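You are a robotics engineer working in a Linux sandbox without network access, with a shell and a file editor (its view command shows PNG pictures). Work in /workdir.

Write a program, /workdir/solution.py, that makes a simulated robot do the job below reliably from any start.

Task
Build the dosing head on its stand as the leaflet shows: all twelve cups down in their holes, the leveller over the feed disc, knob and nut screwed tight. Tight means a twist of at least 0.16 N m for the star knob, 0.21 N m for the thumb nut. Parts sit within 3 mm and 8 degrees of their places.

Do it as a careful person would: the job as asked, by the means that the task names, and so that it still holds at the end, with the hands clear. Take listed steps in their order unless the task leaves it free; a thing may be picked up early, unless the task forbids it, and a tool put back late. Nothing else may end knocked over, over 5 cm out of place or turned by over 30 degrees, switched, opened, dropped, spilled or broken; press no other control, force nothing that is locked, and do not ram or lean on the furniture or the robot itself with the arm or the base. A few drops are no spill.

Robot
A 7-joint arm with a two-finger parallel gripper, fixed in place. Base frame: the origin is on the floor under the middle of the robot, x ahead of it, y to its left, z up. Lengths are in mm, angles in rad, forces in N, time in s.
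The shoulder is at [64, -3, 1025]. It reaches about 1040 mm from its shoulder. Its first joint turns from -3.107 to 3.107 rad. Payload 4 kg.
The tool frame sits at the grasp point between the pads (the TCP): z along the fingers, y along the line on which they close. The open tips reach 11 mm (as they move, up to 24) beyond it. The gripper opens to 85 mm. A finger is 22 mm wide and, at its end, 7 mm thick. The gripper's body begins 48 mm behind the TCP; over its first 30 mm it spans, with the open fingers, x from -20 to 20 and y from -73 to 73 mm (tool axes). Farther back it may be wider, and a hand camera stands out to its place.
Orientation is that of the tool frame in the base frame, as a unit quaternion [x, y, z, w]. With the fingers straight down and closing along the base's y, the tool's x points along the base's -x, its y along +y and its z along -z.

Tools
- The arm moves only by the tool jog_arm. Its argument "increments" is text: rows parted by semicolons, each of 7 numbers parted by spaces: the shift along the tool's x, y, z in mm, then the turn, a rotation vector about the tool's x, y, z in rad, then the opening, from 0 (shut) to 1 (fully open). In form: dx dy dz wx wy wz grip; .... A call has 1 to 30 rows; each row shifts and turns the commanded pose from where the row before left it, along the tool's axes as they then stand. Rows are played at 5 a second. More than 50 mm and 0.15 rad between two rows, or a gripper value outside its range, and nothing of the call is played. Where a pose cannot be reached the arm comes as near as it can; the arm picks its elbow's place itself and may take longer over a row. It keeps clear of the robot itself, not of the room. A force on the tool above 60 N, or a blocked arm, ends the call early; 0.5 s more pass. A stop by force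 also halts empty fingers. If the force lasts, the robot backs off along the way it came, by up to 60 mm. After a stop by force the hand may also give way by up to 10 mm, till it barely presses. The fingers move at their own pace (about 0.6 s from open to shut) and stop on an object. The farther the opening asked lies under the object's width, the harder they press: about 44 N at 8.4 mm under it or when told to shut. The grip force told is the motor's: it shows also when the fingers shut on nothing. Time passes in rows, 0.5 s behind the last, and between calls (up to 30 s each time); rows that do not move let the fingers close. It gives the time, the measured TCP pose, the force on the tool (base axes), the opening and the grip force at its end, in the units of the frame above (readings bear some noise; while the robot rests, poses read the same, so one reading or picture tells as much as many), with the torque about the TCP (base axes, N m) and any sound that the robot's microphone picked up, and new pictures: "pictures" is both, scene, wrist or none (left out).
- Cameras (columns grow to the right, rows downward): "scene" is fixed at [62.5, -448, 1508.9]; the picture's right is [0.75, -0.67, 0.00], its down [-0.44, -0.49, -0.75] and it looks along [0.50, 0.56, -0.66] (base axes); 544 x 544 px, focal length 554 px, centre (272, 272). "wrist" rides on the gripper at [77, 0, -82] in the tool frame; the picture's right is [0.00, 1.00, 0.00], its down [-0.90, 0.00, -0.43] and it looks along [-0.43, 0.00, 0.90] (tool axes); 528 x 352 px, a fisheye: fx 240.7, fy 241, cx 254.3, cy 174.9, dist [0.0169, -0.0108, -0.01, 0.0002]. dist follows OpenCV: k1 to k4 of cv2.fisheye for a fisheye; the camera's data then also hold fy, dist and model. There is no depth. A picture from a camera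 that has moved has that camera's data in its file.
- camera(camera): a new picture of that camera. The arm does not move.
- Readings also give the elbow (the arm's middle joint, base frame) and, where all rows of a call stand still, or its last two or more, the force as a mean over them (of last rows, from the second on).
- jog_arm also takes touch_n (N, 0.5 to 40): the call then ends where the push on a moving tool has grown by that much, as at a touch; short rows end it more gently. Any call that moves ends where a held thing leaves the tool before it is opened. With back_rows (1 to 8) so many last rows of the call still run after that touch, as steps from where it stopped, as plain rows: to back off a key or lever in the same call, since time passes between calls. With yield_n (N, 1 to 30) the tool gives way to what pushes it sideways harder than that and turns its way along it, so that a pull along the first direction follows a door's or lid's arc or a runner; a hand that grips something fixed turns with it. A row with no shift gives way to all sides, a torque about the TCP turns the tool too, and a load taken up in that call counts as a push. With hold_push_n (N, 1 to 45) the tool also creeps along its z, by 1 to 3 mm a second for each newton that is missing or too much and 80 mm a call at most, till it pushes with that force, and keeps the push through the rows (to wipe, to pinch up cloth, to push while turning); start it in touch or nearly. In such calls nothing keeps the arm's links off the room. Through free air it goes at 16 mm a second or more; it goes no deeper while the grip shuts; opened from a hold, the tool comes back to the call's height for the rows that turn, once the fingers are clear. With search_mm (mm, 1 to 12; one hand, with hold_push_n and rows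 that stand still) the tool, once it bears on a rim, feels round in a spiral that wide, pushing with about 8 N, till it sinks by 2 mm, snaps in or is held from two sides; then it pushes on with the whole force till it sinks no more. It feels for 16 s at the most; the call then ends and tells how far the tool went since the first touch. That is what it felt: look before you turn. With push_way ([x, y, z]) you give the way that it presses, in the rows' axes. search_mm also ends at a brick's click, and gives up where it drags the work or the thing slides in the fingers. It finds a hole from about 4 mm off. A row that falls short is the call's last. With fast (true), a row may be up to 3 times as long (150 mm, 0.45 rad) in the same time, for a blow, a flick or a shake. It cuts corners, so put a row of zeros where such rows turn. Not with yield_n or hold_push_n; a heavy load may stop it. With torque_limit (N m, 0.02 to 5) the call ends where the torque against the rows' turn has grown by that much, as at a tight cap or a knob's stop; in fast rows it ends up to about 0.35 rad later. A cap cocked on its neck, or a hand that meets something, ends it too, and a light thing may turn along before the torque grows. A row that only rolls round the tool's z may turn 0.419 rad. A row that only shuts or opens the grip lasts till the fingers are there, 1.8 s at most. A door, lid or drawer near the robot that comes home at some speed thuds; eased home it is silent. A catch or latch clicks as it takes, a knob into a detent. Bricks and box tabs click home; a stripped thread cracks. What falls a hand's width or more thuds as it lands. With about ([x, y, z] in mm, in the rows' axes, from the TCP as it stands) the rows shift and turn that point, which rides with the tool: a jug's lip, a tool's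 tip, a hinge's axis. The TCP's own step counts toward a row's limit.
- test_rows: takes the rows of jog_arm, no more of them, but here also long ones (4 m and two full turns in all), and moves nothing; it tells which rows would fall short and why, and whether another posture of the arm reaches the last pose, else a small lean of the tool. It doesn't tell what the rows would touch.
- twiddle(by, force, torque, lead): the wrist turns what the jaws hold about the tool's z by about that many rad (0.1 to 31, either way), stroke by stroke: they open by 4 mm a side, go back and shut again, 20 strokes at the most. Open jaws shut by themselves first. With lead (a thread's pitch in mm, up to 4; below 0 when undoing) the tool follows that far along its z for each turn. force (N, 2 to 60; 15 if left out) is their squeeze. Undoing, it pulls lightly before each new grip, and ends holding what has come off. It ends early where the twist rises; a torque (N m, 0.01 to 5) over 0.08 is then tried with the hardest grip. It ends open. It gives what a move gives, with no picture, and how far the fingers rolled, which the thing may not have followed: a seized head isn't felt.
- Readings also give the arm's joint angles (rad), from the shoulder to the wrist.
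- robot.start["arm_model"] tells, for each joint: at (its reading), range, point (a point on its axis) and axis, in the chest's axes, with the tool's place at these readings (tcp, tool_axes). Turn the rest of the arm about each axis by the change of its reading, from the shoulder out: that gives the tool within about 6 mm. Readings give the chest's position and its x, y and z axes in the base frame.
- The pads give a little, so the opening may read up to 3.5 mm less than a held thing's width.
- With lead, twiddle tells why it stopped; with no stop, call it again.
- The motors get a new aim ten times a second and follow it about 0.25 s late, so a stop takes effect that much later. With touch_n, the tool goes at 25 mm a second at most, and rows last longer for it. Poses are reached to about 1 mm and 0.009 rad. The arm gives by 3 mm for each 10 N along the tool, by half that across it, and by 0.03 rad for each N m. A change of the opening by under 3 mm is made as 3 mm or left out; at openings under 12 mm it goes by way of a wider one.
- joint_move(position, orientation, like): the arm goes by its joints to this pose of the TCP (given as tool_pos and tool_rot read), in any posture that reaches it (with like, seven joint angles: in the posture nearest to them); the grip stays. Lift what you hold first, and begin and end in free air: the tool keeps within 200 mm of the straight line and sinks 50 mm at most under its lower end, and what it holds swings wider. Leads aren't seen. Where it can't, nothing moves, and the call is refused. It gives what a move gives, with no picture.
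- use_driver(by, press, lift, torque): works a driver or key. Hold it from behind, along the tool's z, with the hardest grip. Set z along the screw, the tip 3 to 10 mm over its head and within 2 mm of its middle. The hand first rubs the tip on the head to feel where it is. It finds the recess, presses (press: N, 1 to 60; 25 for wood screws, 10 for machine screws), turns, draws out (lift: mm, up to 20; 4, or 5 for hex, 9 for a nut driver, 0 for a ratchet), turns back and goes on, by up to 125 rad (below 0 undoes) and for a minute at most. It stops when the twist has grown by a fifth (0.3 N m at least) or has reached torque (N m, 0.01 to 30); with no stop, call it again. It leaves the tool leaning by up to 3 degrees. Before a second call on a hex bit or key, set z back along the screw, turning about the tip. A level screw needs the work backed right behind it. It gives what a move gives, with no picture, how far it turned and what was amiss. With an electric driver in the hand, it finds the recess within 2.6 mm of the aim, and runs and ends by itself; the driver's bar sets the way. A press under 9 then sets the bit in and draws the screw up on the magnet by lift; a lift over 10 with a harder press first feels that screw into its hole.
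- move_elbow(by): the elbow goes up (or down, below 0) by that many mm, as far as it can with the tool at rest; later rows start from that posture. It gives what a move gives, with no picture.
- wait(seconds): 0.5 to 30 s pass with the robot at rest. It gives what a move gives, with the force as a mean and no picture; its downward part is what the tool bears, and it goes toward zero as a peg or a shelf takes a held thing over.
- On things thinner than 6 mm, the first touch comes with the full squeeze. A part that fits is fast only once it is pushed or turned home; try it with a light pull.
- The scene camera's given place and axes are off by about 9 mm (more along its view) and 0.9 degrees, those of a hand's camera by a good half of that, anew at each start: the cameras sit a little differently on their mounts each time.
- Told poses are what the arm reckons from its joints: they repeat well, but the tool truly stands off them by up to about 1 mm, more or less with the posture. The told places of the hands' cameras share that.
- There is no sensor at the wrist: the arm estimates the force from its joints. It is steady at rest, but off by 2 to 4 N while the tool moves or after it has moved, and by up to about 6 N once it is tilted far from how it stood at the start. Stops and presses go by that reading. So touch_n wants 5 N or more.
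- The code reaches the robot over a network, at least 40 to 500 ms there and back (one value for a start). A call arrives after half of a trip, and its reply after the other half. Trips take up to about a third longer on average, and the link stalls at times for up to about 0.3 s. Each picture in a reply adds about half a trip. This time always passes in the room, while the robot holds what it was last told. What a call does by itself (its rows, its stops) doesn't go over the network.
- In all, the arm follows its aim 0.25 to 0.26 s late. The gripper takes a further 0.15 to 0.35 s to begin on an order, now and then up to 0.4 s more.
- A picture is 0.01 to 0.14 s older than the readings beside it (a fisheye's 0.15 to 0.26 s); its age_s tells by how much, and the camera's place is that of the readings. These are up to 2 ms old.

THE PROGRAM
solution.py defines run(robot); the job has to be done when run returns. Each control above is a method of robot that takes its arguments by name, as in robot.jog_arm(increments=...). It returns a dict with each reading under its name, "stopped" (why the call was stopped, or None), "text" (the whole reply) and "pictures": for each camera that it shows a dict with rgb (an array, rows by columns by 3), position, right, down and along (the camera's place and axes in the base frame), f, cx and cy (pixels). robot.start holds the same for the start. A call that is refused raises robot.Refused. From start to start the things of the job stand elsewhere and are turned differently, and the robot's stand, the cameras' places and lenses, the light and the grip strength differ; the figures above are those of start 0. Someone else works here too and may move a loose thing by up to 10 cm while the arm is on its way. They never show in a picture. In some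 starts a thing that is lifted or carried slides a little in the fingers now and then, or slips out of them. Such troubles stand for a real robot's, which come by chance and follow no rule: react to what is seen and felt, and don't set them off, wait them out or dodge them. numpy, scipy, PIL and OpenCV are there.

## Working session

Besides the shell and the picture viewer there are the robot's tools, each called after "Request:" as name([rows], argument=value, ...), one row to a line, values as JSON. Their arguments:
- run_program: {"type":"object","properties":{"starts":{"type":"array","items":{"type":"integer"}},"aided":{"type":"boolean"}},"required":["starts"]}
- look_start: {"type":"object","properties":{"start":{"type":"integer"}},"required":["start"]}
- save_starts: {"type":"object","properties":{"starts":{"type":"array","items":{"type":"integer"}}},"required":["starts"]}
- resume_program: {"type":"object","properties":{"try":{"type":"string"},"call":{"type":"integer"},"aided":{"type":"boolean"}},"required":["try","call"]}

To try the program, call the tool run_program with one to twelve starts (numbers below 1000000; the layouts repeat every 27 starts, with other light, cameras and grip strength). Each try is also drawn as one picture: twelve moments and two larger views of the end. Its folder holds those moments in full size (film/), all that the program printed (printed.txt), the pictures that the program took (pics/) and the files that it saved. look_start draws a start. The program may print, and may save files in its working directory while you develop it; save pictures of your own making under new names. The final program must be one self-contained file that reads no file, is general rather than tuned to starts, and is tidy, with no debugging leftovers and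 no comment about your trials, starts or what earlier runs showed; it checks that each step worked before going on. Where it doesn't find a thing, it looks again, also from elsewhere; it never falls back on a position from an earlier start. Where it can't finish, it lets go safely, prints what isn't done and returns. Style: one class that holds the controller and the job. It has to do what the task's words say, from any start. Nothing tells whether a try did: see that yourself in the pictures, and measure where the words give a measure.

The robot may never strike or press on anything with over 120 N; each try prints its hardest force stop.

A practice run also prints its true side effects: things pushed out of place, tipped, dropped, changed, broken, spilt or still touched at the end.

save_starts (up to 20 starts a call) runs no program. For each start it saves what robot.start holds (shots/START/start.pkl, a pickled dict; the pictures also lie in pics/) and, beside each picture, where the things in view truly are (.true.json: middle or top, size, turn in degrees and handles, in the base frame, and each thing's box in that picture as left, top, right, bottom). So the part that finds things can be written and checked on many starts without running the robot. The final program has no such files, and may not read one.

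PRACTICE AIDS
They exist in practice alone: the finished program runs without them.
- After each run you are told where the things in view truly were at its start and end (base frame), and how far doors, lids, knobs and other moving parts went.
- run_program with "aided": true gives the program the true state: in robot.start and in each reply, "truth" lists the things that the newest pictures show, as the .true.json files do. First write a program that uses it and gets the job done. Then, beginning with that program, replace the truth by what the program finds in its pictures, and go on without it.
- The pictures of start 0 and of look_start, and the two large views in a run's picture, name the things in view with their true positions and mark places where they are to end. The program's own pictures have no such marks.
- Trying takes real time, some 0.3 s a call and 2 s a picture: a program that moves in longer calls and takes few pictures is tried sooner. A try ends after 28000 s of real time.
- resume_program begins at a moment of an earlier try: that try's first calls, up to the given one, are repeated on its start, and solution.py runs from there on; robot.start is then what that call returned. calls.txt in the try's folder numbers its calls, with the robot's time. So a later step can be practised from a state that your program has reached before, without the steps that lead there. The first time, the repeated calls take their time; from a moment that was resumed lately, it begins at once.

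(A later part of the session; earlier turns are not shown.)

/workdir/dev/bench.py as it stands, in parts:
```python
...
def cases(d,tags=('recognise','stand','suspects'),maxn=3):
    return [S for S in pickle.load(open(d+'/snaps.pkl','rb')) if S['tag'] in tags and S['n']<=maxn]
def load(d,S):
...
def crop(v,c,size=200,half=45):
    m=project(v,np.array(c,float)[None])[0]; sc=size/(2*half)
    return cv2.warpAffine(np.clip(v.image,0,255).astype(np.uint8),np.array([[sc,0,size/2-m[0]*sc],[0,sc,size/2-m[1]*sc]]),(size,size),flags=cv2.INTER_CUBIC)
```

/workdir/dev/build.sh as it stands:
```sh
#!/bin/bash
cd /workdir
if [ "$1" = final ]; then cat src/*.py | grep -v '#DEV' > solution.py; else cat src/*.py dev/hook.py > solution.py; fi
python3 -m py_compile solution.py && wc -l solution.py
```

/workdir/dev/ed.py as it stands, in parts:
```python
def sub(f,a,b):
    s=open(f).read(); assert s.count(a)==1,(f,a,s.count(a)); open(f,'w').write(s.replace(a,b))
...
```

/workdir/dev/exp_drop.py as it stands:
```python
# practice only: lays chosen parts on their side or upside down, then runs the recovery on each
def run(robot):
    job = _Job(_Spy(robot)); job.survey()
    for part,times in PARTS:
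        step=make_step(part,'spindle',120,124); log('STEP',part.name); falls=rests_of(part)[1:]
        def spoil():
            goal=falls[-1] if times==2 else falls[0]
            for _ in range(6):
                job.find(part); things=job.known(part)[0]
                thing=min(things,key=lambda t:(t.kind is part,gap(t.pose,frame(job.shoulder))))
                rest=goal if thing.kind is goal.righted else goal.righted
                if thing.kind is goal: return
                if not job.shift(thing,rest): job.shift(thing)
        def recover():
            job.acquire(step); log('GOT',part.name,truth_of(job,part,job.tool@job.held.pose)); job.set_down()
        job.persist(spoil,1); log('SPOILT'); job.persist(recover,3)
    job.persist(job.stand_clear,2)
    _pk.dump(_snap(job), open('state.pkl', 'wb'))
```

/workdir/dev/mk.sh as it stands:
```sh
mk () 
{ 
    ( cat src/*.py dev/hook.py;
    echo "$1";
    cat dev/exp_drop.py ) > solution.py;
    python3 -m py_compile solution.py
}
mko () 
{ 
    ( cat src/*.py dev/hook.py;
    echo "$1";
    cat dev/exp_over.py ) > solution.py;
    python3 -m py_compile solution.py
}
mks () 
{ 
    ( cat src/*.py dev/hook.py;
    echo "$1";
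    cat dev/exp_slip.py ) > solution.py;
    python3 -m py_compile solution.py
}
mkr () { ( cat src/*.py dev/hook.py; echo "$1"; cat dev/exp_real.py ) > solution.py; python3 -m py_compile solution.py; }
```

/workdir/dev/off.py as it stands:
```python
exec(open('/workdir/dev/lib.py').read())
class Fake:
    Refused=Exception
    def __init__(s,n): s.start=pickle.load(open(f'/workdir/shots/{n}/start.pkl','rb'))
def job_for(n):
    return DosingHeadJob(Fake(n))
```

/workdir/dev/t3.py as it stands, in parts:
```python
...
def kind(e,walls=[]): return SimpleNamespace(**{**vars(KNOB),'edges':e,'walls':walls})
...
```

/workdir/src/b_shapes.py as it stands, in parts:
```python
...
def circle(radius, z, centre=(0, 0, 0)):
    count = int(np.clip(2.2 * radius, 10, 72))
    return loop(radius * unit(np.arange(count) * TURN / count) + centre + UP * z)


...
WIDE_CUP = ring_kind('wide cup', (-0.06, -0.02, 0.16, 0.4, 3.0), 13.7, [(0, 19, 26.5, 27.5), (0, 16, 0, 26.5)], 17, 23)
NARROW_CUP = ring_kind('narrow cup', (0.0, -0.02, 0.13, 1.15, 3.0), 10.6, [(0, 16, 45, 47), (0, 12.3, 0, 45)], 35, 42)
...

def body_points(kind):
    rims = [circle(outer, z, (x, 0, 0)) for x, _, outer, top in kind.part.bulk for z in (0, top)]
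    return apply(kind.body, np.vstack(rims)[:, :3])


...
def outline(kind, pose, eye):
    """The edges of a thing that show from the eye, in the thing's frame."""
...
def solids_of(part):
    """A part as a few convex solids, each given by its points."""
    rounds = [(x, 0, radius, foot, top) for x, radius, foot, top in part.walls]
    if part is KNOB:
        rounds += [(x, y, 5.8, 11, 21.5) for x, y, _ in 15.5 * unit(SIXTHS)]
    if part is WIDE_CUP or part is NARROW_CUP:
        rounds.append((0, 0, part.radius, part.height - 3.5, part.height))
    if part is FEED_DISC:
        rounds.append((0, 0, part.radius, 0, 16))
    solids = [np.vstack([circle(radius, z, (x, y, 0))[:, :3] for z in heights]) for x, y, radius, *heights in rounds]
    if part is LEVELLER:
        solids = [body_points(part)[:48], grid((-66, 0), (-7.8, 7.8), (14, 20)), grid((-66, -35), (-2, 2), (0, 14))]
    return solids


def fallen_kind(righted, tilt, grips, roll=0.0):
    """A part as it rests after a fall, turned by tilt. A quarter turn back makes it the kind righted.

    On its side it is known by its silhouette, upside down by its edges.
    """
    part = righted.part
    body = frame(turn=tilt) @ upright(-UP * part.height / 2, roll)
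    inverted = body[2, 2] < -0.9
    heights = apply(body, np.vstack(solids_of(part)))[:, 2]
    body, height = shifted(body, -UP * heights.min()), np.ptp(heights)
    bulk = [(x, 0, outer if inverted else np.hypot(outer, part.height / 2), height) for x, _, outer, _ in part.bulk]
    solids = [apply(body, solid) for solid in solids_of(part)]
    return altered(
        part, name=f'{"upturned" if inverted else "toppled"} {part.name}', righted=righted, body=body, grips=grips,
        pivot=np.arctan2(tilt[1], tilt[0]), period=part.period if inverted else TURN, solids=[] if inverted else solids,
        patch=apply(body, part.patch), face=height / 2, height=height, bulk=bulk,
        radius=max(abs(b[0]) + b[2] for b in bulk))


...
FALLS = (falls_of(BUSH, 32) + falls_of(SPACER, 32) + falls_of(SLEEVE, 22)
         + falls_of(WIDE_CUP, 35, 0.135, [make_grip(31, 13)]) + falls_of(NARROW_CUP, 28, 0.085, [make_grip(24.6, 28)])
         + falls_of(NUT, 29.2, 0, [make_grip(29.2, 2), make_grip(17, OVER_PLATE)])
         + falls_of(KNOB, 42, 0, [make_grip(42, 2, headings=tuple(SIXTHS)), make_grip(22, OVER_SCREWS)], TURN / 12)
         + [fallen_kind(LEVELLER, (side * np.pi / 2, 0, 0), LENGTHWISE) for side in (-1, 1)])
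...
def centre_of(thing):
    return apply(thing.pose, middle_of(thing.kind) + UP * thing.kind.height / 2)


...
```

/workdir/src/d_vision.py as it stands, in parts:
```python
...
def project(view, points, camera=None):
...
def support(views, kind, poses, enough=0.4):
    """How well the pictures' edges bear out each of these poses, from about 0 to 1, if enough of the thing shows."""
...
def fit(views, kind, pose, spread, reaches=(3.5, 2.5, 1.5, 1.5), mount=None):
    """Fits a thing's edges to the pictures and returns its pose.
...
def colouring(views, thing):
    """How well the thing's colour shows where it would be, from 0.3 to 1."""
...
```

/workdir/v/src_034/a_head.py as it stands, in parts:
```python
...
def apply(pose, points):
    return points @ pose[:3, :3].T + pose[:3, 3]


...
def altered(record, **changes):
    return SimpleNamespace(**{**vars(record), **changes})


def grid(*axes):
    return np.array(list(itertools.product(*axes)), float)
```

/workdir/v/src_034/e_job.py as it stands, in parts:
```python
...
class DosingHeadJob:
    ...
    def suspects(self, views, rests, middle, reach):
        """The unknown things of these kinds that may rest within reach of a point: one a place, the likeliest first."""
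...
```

Request:
run_program(starts=[100,101,102,103,104,105])

```text
start 100: the program ran to its end; ended at 1118 s after 500 calls; force stops 0; side effects: none; picture: runs/034_start100/film.png
truly, at the start (base frame, mm): thrust bush middle [452.0, 265.0, 748.0], turned -115.0 degrees; cup disc middle [617.0, 371.0, 753.0], turned 92.0 degrees; wide cup middle [730.0, 204.0, 754.0], turned 50.0 degrees; wide cup middle [537.0, 588.0, 754.0], turned 117.0 degrees; wide cup middle [426.0, 481.0, 754.0], turned -98.0 degrees; wide cup middle [439.0, 389.0, 754.0], turned 100.0 degrees; wide cup middle [649.0, 512.0, 754.0], turned 23.0 degrees; wide cup middle [518.0, 698.0, 754.0], turned -145.0 degrees; dose spacer middle [419.0, 171.0, 746.0], turned -176.0 degrees; feed disc middle [621.0, -13.0, 752.0], turned -103.0 degrees; narrow cup middle [423.0, -194.0, 763.0], turned -50.0 degrees; narrow cup middle [386.0, 115.0, 763.0], turned -145.0 degrees; narrow cup middle [775.0, -134.0, 763.0], turned -116.0 degrees; narrow cup middle [486.0, 186.0, 763.0], turned -54.0 degrees; narrow cup middle [448.0, 75.0, 763.0], turned -46.0 degrees; narrow cup middle [595.0, -191.0, 763.0], turned -63.0 degrees
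truly, at the end (base frame, mm): cup disc middle [615.0, 210.0, 787.0], turned 90.0 degrees; wide cup middle [590.0, 165.0, 773.0], turned 97.0 degrees; wide cup middle [589.0, 255.0, 773.0], turned -48.0 degrees; feed disc middle [615.0, 210.0, 824.0], turned -89.0 degrees; narrow cup middle [589.0, 164.0, 799.0], turned -45.0 degrees; narrow cup middle [589.0, 255.0, 799.0], turned -160.0 degrees; narrow cup middle [667.0, 210.0, 799.0], turned -88.0 degrees; narrow cup middle [563.0, 210.0, 799.0], turned -58.0 degrees; narrow cup middle [641.0, 165.0, 799.0], turned -85.0 degrees; narrow cup middle [641.0, 255.0, 799.0], turned -12.0 degrees; post sleeve middle [615.0, 113.0, 811.0], turned 37.0 degrees; leaf leveller middle [615.0, 140.0, 835.0], turned -91.0 degrees; star knob middle [615.0, 210.0, 848.0], turned -178.0 degrees; thumb nut middle [615.0, 113.0, 854.0], turned 174.0 degrees
The dosing head is built.

start 101: the program ran to its end; ended at 1399 s after 632 calls; force stops 0; side effects: none; picture: runs/034_start101/film.png
truly, at the start (base frame, mm): thrust bush middle [531.0, 15.0, 748.0], turned 162.0 degrees; cup disc middle [791.0, 358.0, 753.0], turned -91.0 degrees; wide cup middle [510.0, 246.0, 754.0], turned -7.0 degrees; wide cup middle [645.0, 565.0, 754.0], turned -69.0 degrees; wide cup middle [551.0, 460.0, 754.0], turned -168.0 degrees; wide cup middle [681.0, 493.0, 754.0], turned -108.0 degrees; wide cup middle [531.0, 381.0, 754.0], turned -93.0 degrees; wide cup middle [419.0, 471.0, 754.0], turned -118.0 degrees; dose spacer middle [449.0, 380.0, 746.0], turned -67.0 degrees; feed disc middle [620.0, -122.0, 752.0], turned -89.0 degrees; narrow cup middle [556.0, 135.0, 763.0], turned 140.0 degrees;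 narrow cup middle [463.0, 2.0, 763.0], turned -107.0 degrees; narrow cup middle [475.0, -372.0, 763.0], turned 44.0 degrees; narrow cup middle [482.0, -249.0, 763.0], turned 41.0 degrees; narrow cup middle [499.0, -97.0, 763.0], turned -112.0 degrees; narrow cup middle [638.0, -319.0, 763.0], turned -177.0 degrees
truly, at the end (base frame, mm): cup disc middle [665.0, 110.0, 787.0], turned -30.0 degrees; wide cup middle [612.0, 110.0, 773.0], turned -167.0 degrees; wide cup middle [639.0, 65.0, 773.0], turned -117.0 degrees; feed disc middle [665.0, 110.0, 824.0], turned -90.0 degrees; narrow cup middle [638.0, 65.0, 799.0], turned 10.0 degrees; narrow cup middle [716.0, 110.0, 799.0], turned -130.0 degrees; narrow cup middle [612.0, 111.0, 799.0], turned 93.0 degrees; narrow cup middle [690.0, 65.0, 799.0], turned 82.0 degrees; narrow cup middle [639.0, 155.0, 799.0], turned -124.0 degrees; narrow cup middle [691.0, 155.0, 799.0], turned -115.0 degrees; post sleeve middle [664.0, 13.0, 811.0], turned -138.0 degrees; leaf leveller middle [665.0, 40.0, 835.0], turned -90.0 degrees; star knob middle [665.0, 110.0, 848.0], turned 120.0 degrees; thumb nut middle [665.0, 13.0, 854.0], turned 66.0 degrees
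Setback: the wide cup slipped out of the fingers.
Setback: the wide cup slipped out of the fingers.
The dosing head is built.

start 102: the program ran to its end; ended at 1424 s after 637 calls; force stops 0; side effects: none; picture: runs/034_start102/film.png
truly, at the start (base frame, mm): thrust bush middle [423.0, 382.0, 748.0], turned -110.0 degrees; cup disc middle [579.0, 384.0, 753.0], turned -83.0 degrees; wide cup middle [448.0, 488.0, 754.0], turned 98.0 degrees; wide cup middle [312.0, 372.0, 754.0], turned -144.0 degrees; wide cup middle [387.0, 463.0, 754.0], turned -175.0 degrees; wide cup middle [315.0, 299.0, 754.0], turned 131.0 degrees; wide cup middle [414.0, 325.0, 754.0], turned -2.0 degrees; wide cup middle [392.0, 657.0, 754.0], turned 8.0 degrees; dose spacer middle [380.0, 20.0, 746.0], turned -77.0 degrees; feed disc middle [600.0, -110.0, 752.0], turned 4.0 degrees; narrow cup middle [516.0, -337.0, 763.0], turned 36.0 degrees; narrow cup middle [350.0, 184.0, 763.0], turned 25.0 degrees; narrow cup middle [438.0, -59.0, 763.0], turned 48.0 degrees; narrow cup middle [461.0, 218.0, 763.0], turned -64.0 degrees; narrow cup middle [529.0, 29.0, 763.0], turned -74.0 degrees; narrow cup middle [692.0, -296.0, 763.0], turned -31.0 degrees
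truly, at the end (base frame, mm): cup disc middle [565.0, 160.0, 787.0], turned -90.0 degrees; wide cup middle [591.0, 205.0, 773.0], turned -163.0 degrees; wide cup middle [514.0, 160.0, 773.0], turned 137.0 degrees; wide cup middle [540.0, 204.0, 773.0], turned 105.0 degrees; feed disc middle [565.0, 160.0, 824.0], turned 30.0 degrees; narrow cup middle [592.0, 204.0, 799.0], turned 108.0 degrees; narrow cup middle [540.0, 205.0, 799.0], turned -31.0 degrees; narrow cup middle [591.0, 114.0, 799.0], turned 43.0 degrees; narrow cup middle [514.0, 160.0, 799.0], turned 159.0 degrees; narrow cup middle [539.0, 115.0, 799.0], turned -115.0 degrees; narrow cup middle [617.0, 159.0, 799.0], turned -17.0 degrees; leaf leveller middle [565.0, 90.0, 835.0], turned -91.0 degrees; star knob middle [565.0, 160.0, 847.0], turned 120.0 degrees; thumb nut middle [565.0, 63.0, 854.0], turned -59.0 degrees
Setback: the cup disc slipped out of the fingers.
Setback: the wide cup slipped out of the fingers.
The dosing head is built.

start 103: the program ran to its end; ended at 1160 s after 518 calls; force stops 0; side effects: none; picture: runs/034_start103/film.png
truly, at the start (base frame, mm): thrust bush middle [523.0, -52.0, 748.0], turned -165.0 degrees; cup disc middle [599.0, 542.0, 753.0], turned -67.0 degrees; wide cup middle [346.0, 312.0, 754.0], turned -98.0 degrees; wide cup middle [412.0, 342.0, 754.0], turned -1.0 degrees; wide cup middle [496.0, 379.0, 754.0], turned -163.0 degrees; wide cup middle [368.0, 544.0, 754.0], turned 130.0 degrees; wide cup middle [742.0, 361.0, 754.0], turned -153.0 degrees; wide cup middle [635.0, 344.0, 754.0], turned 98.0 degrees; dose spacer middle [404.0, 237.0, 746.0], turned -149.0 degrees; feed disc middle [639.0, -64.0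, 752.0], turned 95.0 degrees; narrow cup middle [426.0, 122.0, 763.0], turned 173.0 degrees; narrow cup middle [450.0, -229.0, 763.0], turned -151.0 degrees; narrow cup middle [550.0, -191.0, 763.0], turned 169.0 degrees; narrow cup middle [405.0, 9.0, 763.0], turned -86.0 degrees; narrow cup middle [422.0, -141.0, 763.0], turned 149.0 degrees; narrow cup middle [529.0, -298.0, 763.0], turned 19.0 degrees
truly, at the end (base frame, mm): cup disc middle [615.0, 160.0, 787.0], turned -90.0 degrees; wide cup middle [641.0, 205.0, 773.0], turned 29.0 degrees; wide cup middle [589.0, 115.0, 773.0], turned -75.0 degrees; wide cup middle [562.0, 160.0, 773.0], turned 115.0 degrees; wide cup middle [589.0, 206.0, 773.0], turned 171.0 degrees; feed disc middle [615.0, 160.0, 824.0], turned 90.0 degrees; narrow cup middle [641.0, 115.0, 799.0], turned 139.0 degrees; narrow cup middle [666.0, 159.0, 799.0], turned -174.0 degrees; narrow cup middle [563.0, 161.0, 799.0], turned -154.0 degrees; narrow cup middle [589.0, 206.0, 799.0], turned -99.0 degrees; narrow cup middle [589.0, 115.0, 799.0], turned -168.0 degrees; narrow cup middle [641.0, 205.0, 799.0], turned 88.0 degrees; post sleeve middle [614.0, 63.0, 811.0], turned 31.0 degrees; leaf leveller middle [615.0, 90.0, 835.0], turned -91.0 degrees; star knob middle [615.0, 160.0, 848.0], turned -121.0 degrees; thumb nut middle [615.0, 63.0, 854.0], turned 122.0 degrees
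The dosing head is built.

start 104: the program ran to its end; ended at 1286 s after 548 calls; force stops 0; side effects: none; picture: runs/034_start104/film.png
truly, at the start (base frame, mm): thrust bush middle [459.0, 180.0, 748.0], turned -161.0 degrees; cup disc middle [625.0, 529.0, 753.0], turned -15.0 degrees; wide cup middle [448.0, 400.0, 754.0], turned 92.0 degrees; wide cup middle [393.0, 608.0, 754.0], turned 153.0 degrees; wide cup middle [524.0, 662.0, 754.0], turned 137.0 degrees; wide cup middle [495.0, 302.0, 754.0], turned -53.0 degrees; wide cup middle [437.0, 478.0, 754.0], turned -110.0 degrees; wide cup middle [479.0, 746.0, 754.0], turned 28.0 degrees; dose spacer middle [649.0, 391.0, 746.0], turned -138.0 degrees; feed disc middle [644.0, 28.0, 752.0], turned -108.0 degrees; narrow cup middle [379.0, 378.0, 763.0], turned -53.0 degrees; narrow cup middle [476.0, -247.0, 763.0], turned 173.0 degrees; narrow cup middle [839.0, -66.0, 763.0], turned 0.0 degrees; narrow cup middle [468.0, -11.0, 763.0], turned 167.0 degrees; narrow cup middle [494.0, 103.0, 763.0], turned -89.0 degrees; narrow cup middle [505.0, 49.0, 763.0], turned -15.0 degrees
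truly, at the end (base frame, mm): cup disc middle [615.0, 260.0, 787.0], turned -31.0 degrees; wide cup middle [588.0, 216.0, 773.0], turned -106.0 degrees; wide cup middle [563.0, 260.0, 773.0], turned -46.0 degrees; feed disc middle [615.0, 260.0, 824.0], turned -90.0 degrees; narrow cup middle [562.0, 260.0, 799.0], turned -53.0 degrees; narrow cup middle [589.0, 215.0, 799.0], turned -134.0 degrees; narrow cup middle [641.0, 305.0, 799.0], turned 45.0 degrees; narrow cup middle [589.0, 305.0, 799.0], turned -156.0 degrees; narrow cup middle [641.0, 215.0, 799.0], turned -155.0 degrees; narrow cup middle [666.0, 260.0, 799.0], turned 54.0 degrees; post sleeve middle [615.0, 163.0, 811.0], turned -66.0 degrees; leaf leveller middle [615.0, 190.0, 835.0], turned -90.0 degrees; star knob middle [615.0, 260.0, 848.0], turned 170.0 degrees; thumb nut middle [615.0, 163.0, 854.0], turned 171.0 degrees
The dosing head is built.

start 105: the program ran to its end; ended at 1451 s after 656 calls; force stops 0; side effects: none; picture: runs/034_start105/film.png
truly, at the start (base frame, mm): thrust bush middle [417.0, 581.0, 748.0], turned 112.0 degrees; cup disc middle [496.0, 459.0, 753.0], turned 116.0 degrees; wide cup middle [373.0, 664.0, 754.0], turned 17.0 degrees; wide cup middle [274.0, 417.0, 754.0], turned 108.0 degrees; wide cup middle [465.0, 297.0, 754.0], turned 145.0 degrees; wide cup middle [327.0, 353.0, 754.0], turned 20.0 degrees; wide cup middle [166.0, 598.0, 754.0], turned 112.0 degrees; wide cup middle [226.0, 469.0, 754.0], turned 161.0 degrees; dose spacer middle [378.0, 263.0, 746.0], turned -101.0 degrees; feed disc middle [761.0, 178.0, 752.0], turned -136.0 degrees; narrow cup middle [862.0, 3.0, 763.0], turned 173.0 degrees; narrow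 cup middle [499.0, 118.0, 763.0], turned 152.0 degrees; narrow cup middle [788.0, 14.0, 763.0], turned -19.0 degrees; narrow cup middle [704.0, -46.0, 763.0], turned 64.0 degrees; narrow cup middle [535.0, 264.0, 763.0], turned -179.0 degrees; narrow cup middle [632.0, 119.0, 763.0], turned -81.0 degrees
truly, at the end (base frame, mm): cup disc middle [605.0, 336.0, 787.0], turned 76.0 degrees; wide cup middle [568.0, 298.0, 773.0], turned -25.0 degrees; wide cup middle [619.0, 286.0, 773.0], turned 30.0 degrees; feed disc middle [605.0, 336.0, 824.0], turned -104.0 degrees; narrow cup middle [640.0, 374.0, 799.0], turned -126.0 degrees; narrow cup middle [619.0, 286.0, 799.0], turned 170.0 degrees; narrow cup middle [655.0, 324.0, 799.0], turned -67.0 degrees; narrow cup middle [554.0, 348.0, 799.0], turned 126.0 degrees; narrow cup middle [589.0, 386.0, 799.0], turned -145.0 degrees; narrow cup middle [569.0, 298.0, 799.0], turned -7.0 degrees; post sleeve middle [673.0, 268.0, 811.0], turned -147.0 degrees; leaf leveller middle [654.0, 287.0, 835.0], turned -46.0 degrees; star knob middle [605.0, 336.0, 848.0], turned 105.0 degrees; thumb nut middle [673.0, 267.0, 854.0], turned 31.0 degrees
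The dosing head is built.
```

View /workdir/runs/034_start102/film.png

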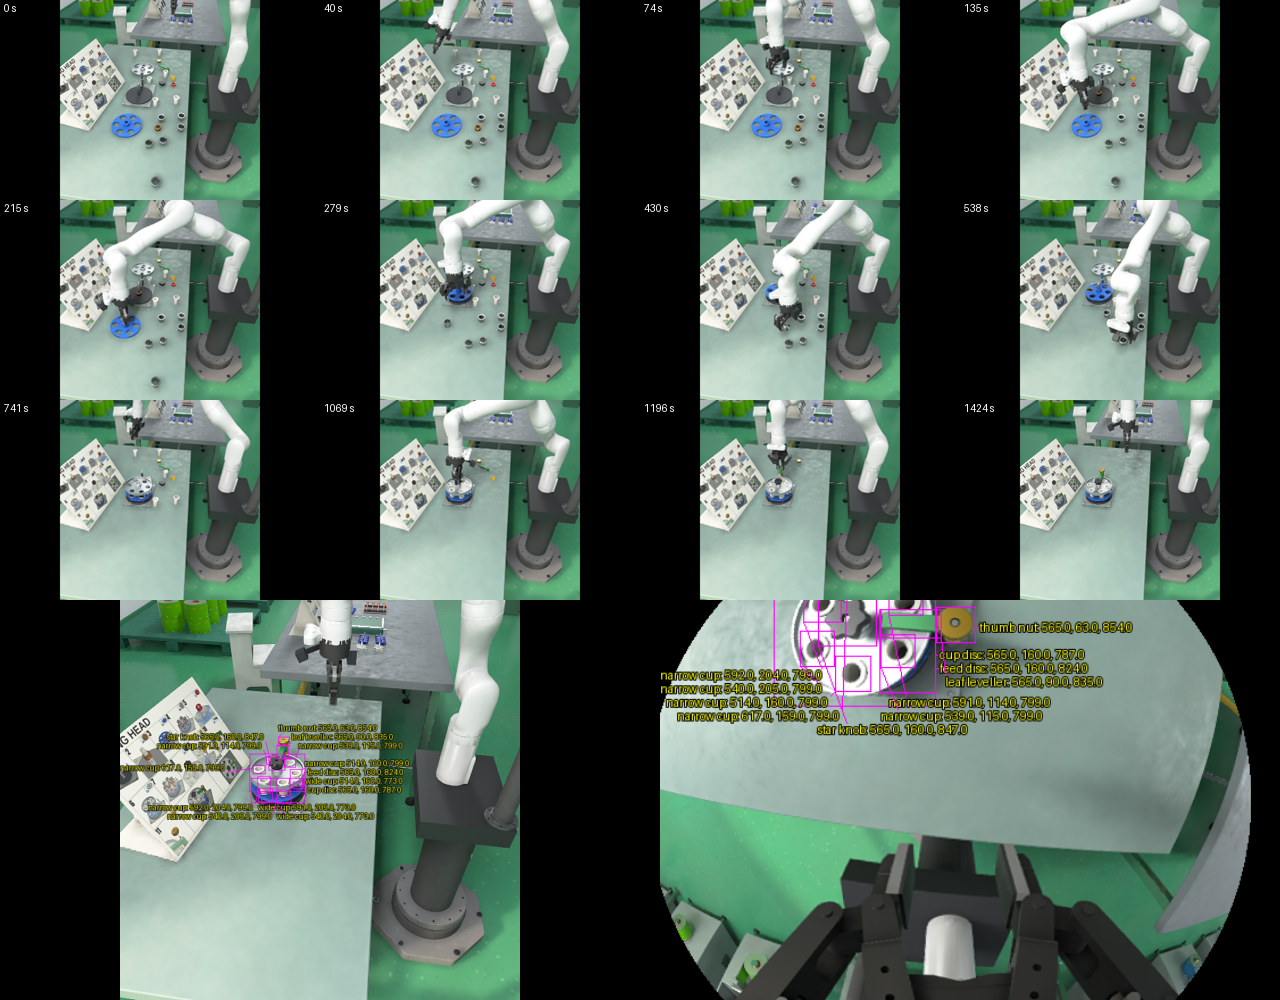

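```bash
cd /workdir && cp solution.py v/solution_034_final.py; ls runs/034_start102 runs/034_start102/film; cat dev/exp_real.py
```

```text
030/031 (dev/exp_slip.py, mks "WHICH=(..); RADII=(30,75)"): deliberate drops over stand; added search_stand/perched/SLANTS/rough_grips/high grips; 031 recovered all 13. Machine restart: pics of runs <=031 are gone
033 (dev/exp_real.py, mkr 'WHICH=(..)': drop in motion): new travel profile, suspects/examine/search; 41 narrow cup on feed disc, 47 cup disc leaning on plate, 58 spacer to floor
runs/034_start102:
calls.txt
film
film.png
pics
printed.txt
solution.py

runs/034_start102/film:
00_0s.png
01_40s.png
02_74s.png
03_135s.png
04_215s.png
05_279s.png
06_430s.png
07_538s.png
08_741s.png
09_1069s.png
10_1196s.png
11_1424s.png
# practice only: the fingers open at a random moment of the first carry of chosen steps; the normal recovery follows
class _Slippery(_Spy):
    fuse=None; rng=np.random.default_rng(int(_tm.time()*1000)%100000)
    def jog_arm(s,**k):
        call=_Spy.__getattr__(s,'jog_arm'); rows=[r.split() for r in k['increments'].split(';')]
        if s.fuse is None or 'touch_n' in k: s.fuse=None; return call(**k)
        if s.fuse>=len(rows): s.fuse-=len(rows)+1; s.fuse=max(s.fuse,0); return call(**k)
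        w='%.4f'%min(1,(s.last['grip_width']+14)/85); n=s.fuse; s.fuse=None
        rows=rows[:n]+[r[:6]+[w] for r in rows[n:n+3]]+[['0']*6+[w]]*3
        r=call(increments='; '.join(' '.join(r) for r in rows),pictures='none'); log('DROPPED',r['tool_pos'])
        return {**r,'grip_width':0.0,'stopped':'left'}
class _Drop(_Job):
    done=set()
    def install(s, step):
        if len(STEPS)-len(s.steps)>max(WHICH): s.steps=[]; return
        super().install(step)
    def line_up(s, step):
        n=len(STEPS)-len(s.steps)
        if n in WHICH and n not in s.done:
            s.done.add(n); s.robot.fuse=int(s.robot.rng.integers(0,10))
        return super().line_up(step)
def run(robot):
    t=_tm.process_time(); job=_Drop(_Slippery(robot)); job.work(); _pk.dump(_snap(job), open('state.pkl', 'wb')); log('END cpu', round(_tm.process_time() - t), 'left', len(job.steps))
```

```bash
cd /workdir && cat dev/bench.py dev/bclose.py dev/ed.py && dev/build.sh && time python3 dev/bclose.py pass 033_start58:62:206:242:254 033_start41:184:214
```

```text
exec(open('/workdir/dev/off.py').read())
ALL={k.name:k for k in FALLS+SLANTS}; ALL.update(KINDS)
_R={}
def cases(d,tags=('recognise','stand','suspects'),maxn=3):
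    return [S for S in pickle.load(open(d+'/snaps.pkl','rb')) if S['tag'] in tags and S['n']<=maxn]
def load(d,S):
    L=_R.setdefault(d,None) or replies(d); _R[d]=L
    job=job_for(0); job.shoulder=S['shoulder']; job.mount=S['mount']; job.stand=make_thing(STAND,S['stand']); job.leaflet=S['leaflet']; job.work_area=S['work_area']
    job.loose=[make_thing(ALL[n],p,s) for n,p,s in S['loose']]; job.built=[make_thing(ALL[n],p,s) for n,p,s in S['built']]
    if S['tag']=='stand': job.loose=[t for t in job.loose if on_bench(t)]
    job.steps=STEPS[len(STEPS)-S['left']:]
    vs=[P(d,n,job.mount,L) for n in range(S['pic']-S['n']+1,S['pic']+1)]
    part=KINDS[S['part']] if 'part' in S else ALL[S['rests'][0]].part
    T=[]
    for v in vs:
        for t in v.reply.get('truth',[]):
            c=np.array(t['centre'])
            if part.name in t['name'] and all(np.linalg.norm(c-centre_of(k))>8 for k in job.loose+job.built) and all(np.linalg.norm(c-u['centre'])>3 for u in T): T.append(t)
    return job,vs,part,T
def crop(v,c,size=200,half=45):
    m=project(v,np.array(c,float)[None])[0]; sc=size/(2*half)
    return cv2.warpAffine(np.clip(v.image,0,255).astype(np.uint8),np.array([[sc,0,size/2-m[0]*sc],[0,sc,size/2-m[1]*sc]]),(size,size),flags=cv2.INTER_CUBIC)
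exec(open('/workdir/dev/bench.py').read())
exec(sys.argv[1]); log=lambda *a: None
for d in sys.argv[2:]:
    d,*pics=d.split(':'); seen=[]
    for S in cases('runs/'+d):
        if pics and str(S['pic']) not in pics or S['reach']>24 and not pics: continue
        job,vs,part,T=load('runs/'+d,S); t=time.time()
        T=[t for t in T if t['centre'][2]>700 and abs(t['centre']-S['middle'])[:2].max()<S['reach']+20]
        key=(part.name,tuple((S['middle'][:2]//60)),T and T[0].get('tilt'))
        if key in seen: continue
        seen.append(key)
        F=job.suspects(vs,rests_of(part),S['middle'],S['reach']); f=F[0]
        s='none'
        if T: tr=T[0]; s='tilt %s/%d err %.0f'%(tr.get('tilt'),np.degrees(np.arccos(f.kind.body[2,2])),np.linalg.norm(centre_of(f)-tr['centre']))
        print(d[-2:],S['pic'],part.name[:6],'%.2f'%f.score,s,'| next',F[1:] and '%.2f'%F[1].score,'%.0fs'%(time.time()-t),flush=True)
def sub(f,a,b):
    s=open(f).read(); assert s.count(a)==1,(f,a,s.count(a)); open(f,'w').write(s.replace(a,b))
def between(f,a,b,new):
    s=open(f).read(); assert s.count(a)==1,(f,a,s.count(a)); i=s.index(a); j=s.index(b,i+1); open(f,'w').write(s[:i]+new+s[j:])
A,B,C,D,J=('/workdir/src/'+n for n in ('a_head.py','b_shapes.py','c_hand.py','d_vision.py','e_job.py'))
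1753 solution.py
58 62 wide c 0.48 tilt 180/180 err 2 | next 0.13 3s
58 206 wide c 0.38 tilt 180/0 err 1 | next 0.09 3s
58 242 wide c 0.39 tilt 160/180 err 6 | next 0.17 6s
58 254 wide c 0.41 tilt 180/161 err 5 | next [] 5s
41 184 narrow 0.48 tilt 180/180 err 1 | next 0.05 3s
41 214 narrow 0.46 tilt 49/51 err 0 | next 0.09 18s
real	0m41.767s
user	0m42.143s
sys	0m2.378s
```

```bash
cd /workdir && cat > /tmp/t1.py <<'E'
exec(open('/workdir/dev/bench.py').read())
log=lambda *a: None
ims=[]
for d,pic in (('033_start58',62),('033_start58',206),('033_start58',242),('033_start58',254),('033_start41',184)):
    S=[S for S in cases('runs/'+d) if S['pic']==pic][0]
    job,vs,part,T=load('runs/'+d,S)
    F=job.suspects(vs,[k for k in FALLS if k.part is part and not k.solids],S['middle'],S['reach']); f=F[0]
    row=[]
    for v in vs:
        c=centre_of(f); im=crop(v,c,220,55); row.append(im.copy())
        m=project(v,c[None])[0]; e=outline(f.kind,f.pose,v.camera[:3,3]); px=(project(v,apply(f.pose,e[:,:3]))-m)*2+110
        for p in px: cv2.circle(im,tuple(np.round(p).astype(int)),1,(255,0,0),-1)
        row.append(im)
    ims.append(np.hstack(row)); print(f.score, colouring(vs,f), support(vs,f.kind,f.pose))
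cv2.imwrite('/tmp/a.png',np.vstack(ims)[...,::-1])
E
python3 /tmp/t1.py
```

```text
0.4793522272742704 0.9251284180661599 [0.81]
0.3746775045025893 0.9350301076644183 [0.61]
0.38625951228602196 0.9046483788308217 [0.55]
0.40278725528794956 0.7664312558287671 [0.61]
0.475971414931448 0.748466326483533 [0.76]
```

View /tmp/a.png

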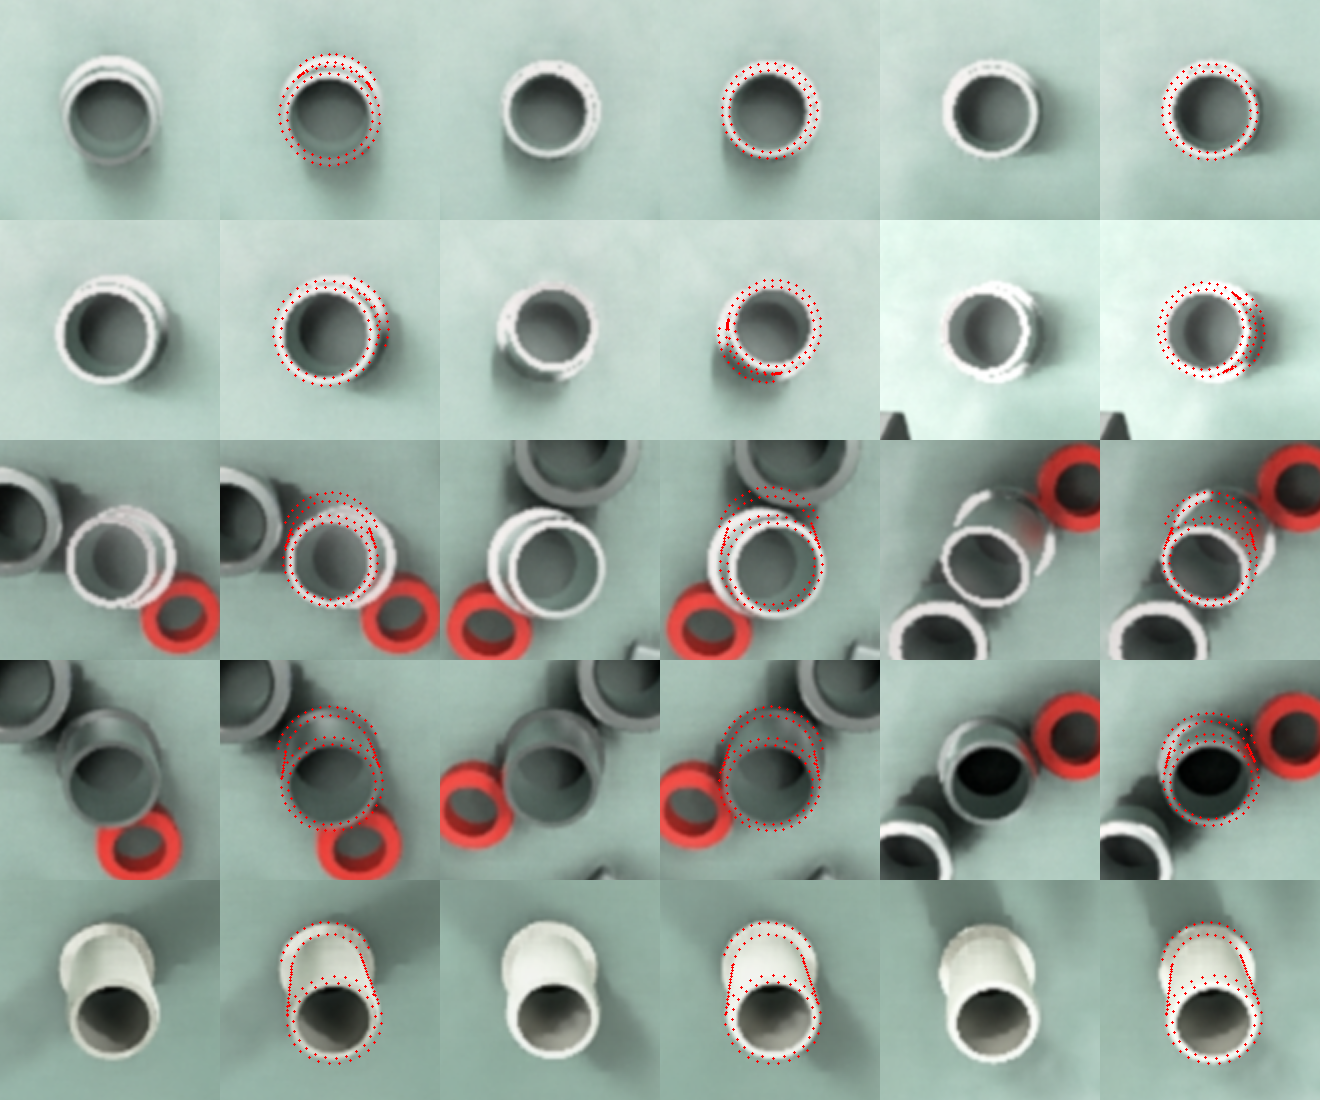

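```bash
cd /workdir && cat > /tmp/t2.py <<'E'
exec(open('/workdir/dev/bench.py').read())
log=lambda *a: None
for d,pic in (('033_start58',62),('033_start58',206),('033_start58',254),('033_start41',184)):
    S=[S for S in cases('runs/'+d) if S['pic']==pic][0]
    job,vs,part,T=load('runs/'+d,S)
    F=job.suspects(vs,[k for k in FALLS if k.part is part and not k.solids],S['middle'],S['reach']); f=F[0]
    res=[]
    R,Bo=(16,13.7) if part is WIDE_CUP else (12.3,10.6)
    for ro,rb,z in grid(R-np.arange(0,1.6,0.4),Bo-np.arange(-0.4,1.7,0.4),(-0.5,0.5)):
        e=np.vstack([circle(ro,z),circle(rb,z),circle(part.radius,part.height-1.5),circle(R,part.height-1.5)])
        k=altered(f.kind,edges=e,walls=[part.walls[0],(0,min(R,ro),z,part.walls[1][3])])
        p=fit(vs,k,f.pose,[2,2,0,0,0,0])
        res.append((round(support(vs,k,p)[0],2),round(ro,1),round(rb,1),z,[round(support(vs,altered(k,edges=c,walls=[]),p)[0],2) for c in (circle(ro,z),circle(rb,z))]))
    print(part.name,[tuple(map(float,r[:4]))+tuple(map(float,r[4])) for r in sorted(res)[::-1][:4]])
E
python3 /tmp/t2.py
```

```text
wide cup [(0.81, 16.0, 13.3, 0.5, 0.66, 0.95), (0.81, 16.0, 13.3, -0.5, 0.67, 0.94), (0.81, 15.6, 13.3, -0.5, 0.66, 0.92), (0.8, 16.0, 13.7, 0.5, 0.74, 0.85)]
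wide cup [(0.71, 14.8, 13.3, 0.5, 0.69, 0.96), (0.71, 14.8, 12.9, 0.5, 0.69, 0.97), (0.71, 14.8, 12.5, 0.5, 0.69, 0.97), (0.7, 14.8, 13.7, 0.5, 0.68, 0.9)]
wide cup [(0.7, 14.8, 13.7, 0.5, 0.77, 0.91), (0.69, 14.8, 14.1, 0.5, 0.77, 0.86), (0.69, 14.8, 13.3, 0.5, 0.75, 0.92), (0.69, 14.8, 12.9, 0.5, 0.74, 0.93)]
narrow cup [(0.84, 11.9, 9.8, 0.5, 0.75, 0.98), (0.84, 11.9, 9.8, -0.5, 0.77, 0.96), (0.84, 11.9, 9.4, 0.5, 0.76, 0.98), (0.84, 11.9, 9.4, -0.5, 0.77, 0.97)]
```

```bash
cd /workdir && python3 - <<'E'
exec(open('dev/ed.py').read())
sub(B,"""    solids = [apply(body, solid) for solid in solids_of(part)]
    return altered(""","""    solids, edges = [apply(body, solid) for solid in solids_of(part)], part.edges.copy()
    if inverted and is_cup(part):       # it tapers at its foot
        edges[edges[:, 2] == 0, :2] *= 0.945
    return altered(""")
sub(B,"patch=apply(body, part.patch), face=height / 2, height=height, bulk=bulk,","edges=edges, patch=apply(body, part.patch), face=height / 2, height=height, bulk=bulk,")
sub(B,"    if part is WIDE_CUP or part is NARROW_CUP:\n","    if is_cup(part):\n")
sub(B,"def body_points(kind):","def is_cup(kind):\n    return kind.part is WIDE_CUP or kind.part is NARROW_CUP\n\n\ndef body_points(kind):")
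E
dev/build.sh && python3 dev/bclose.py pass 033_start58:62:206:242:254 033_start41:184:214
```

```text
1759 solution.py
58 62 wide c 0.53 tilt 180/180 err 1 | next 0.13 4s
58 206 wide c 0.50 tilt 180/180 err 1 | next 0.09 4s
58 242 wide c 0.34 tilt 160/180 err 7 | next 0.15 6s
58 254 wide c 0.49 tilt 180/180 err 1 | next [] 6s
41 184 narrow 0.54 tilt 180/180 err 1 | next 0.05 4s
41 214 narrow 0.46 tilt 49/51 err 0 | next 0.08 19s
```

```bash
cd /workdir && source dev/mk.sh && mkr "WHICH=(1,9,10,13,16,17,18,19)" && tail -3 solution.py | cut -c1-80
```

```text
        return super().line_up(step)
def run(robot):
    t=_tm.process_time(); job=_Drop(_Slippery(robot)); job.work(); _pk.dump(_sna
```

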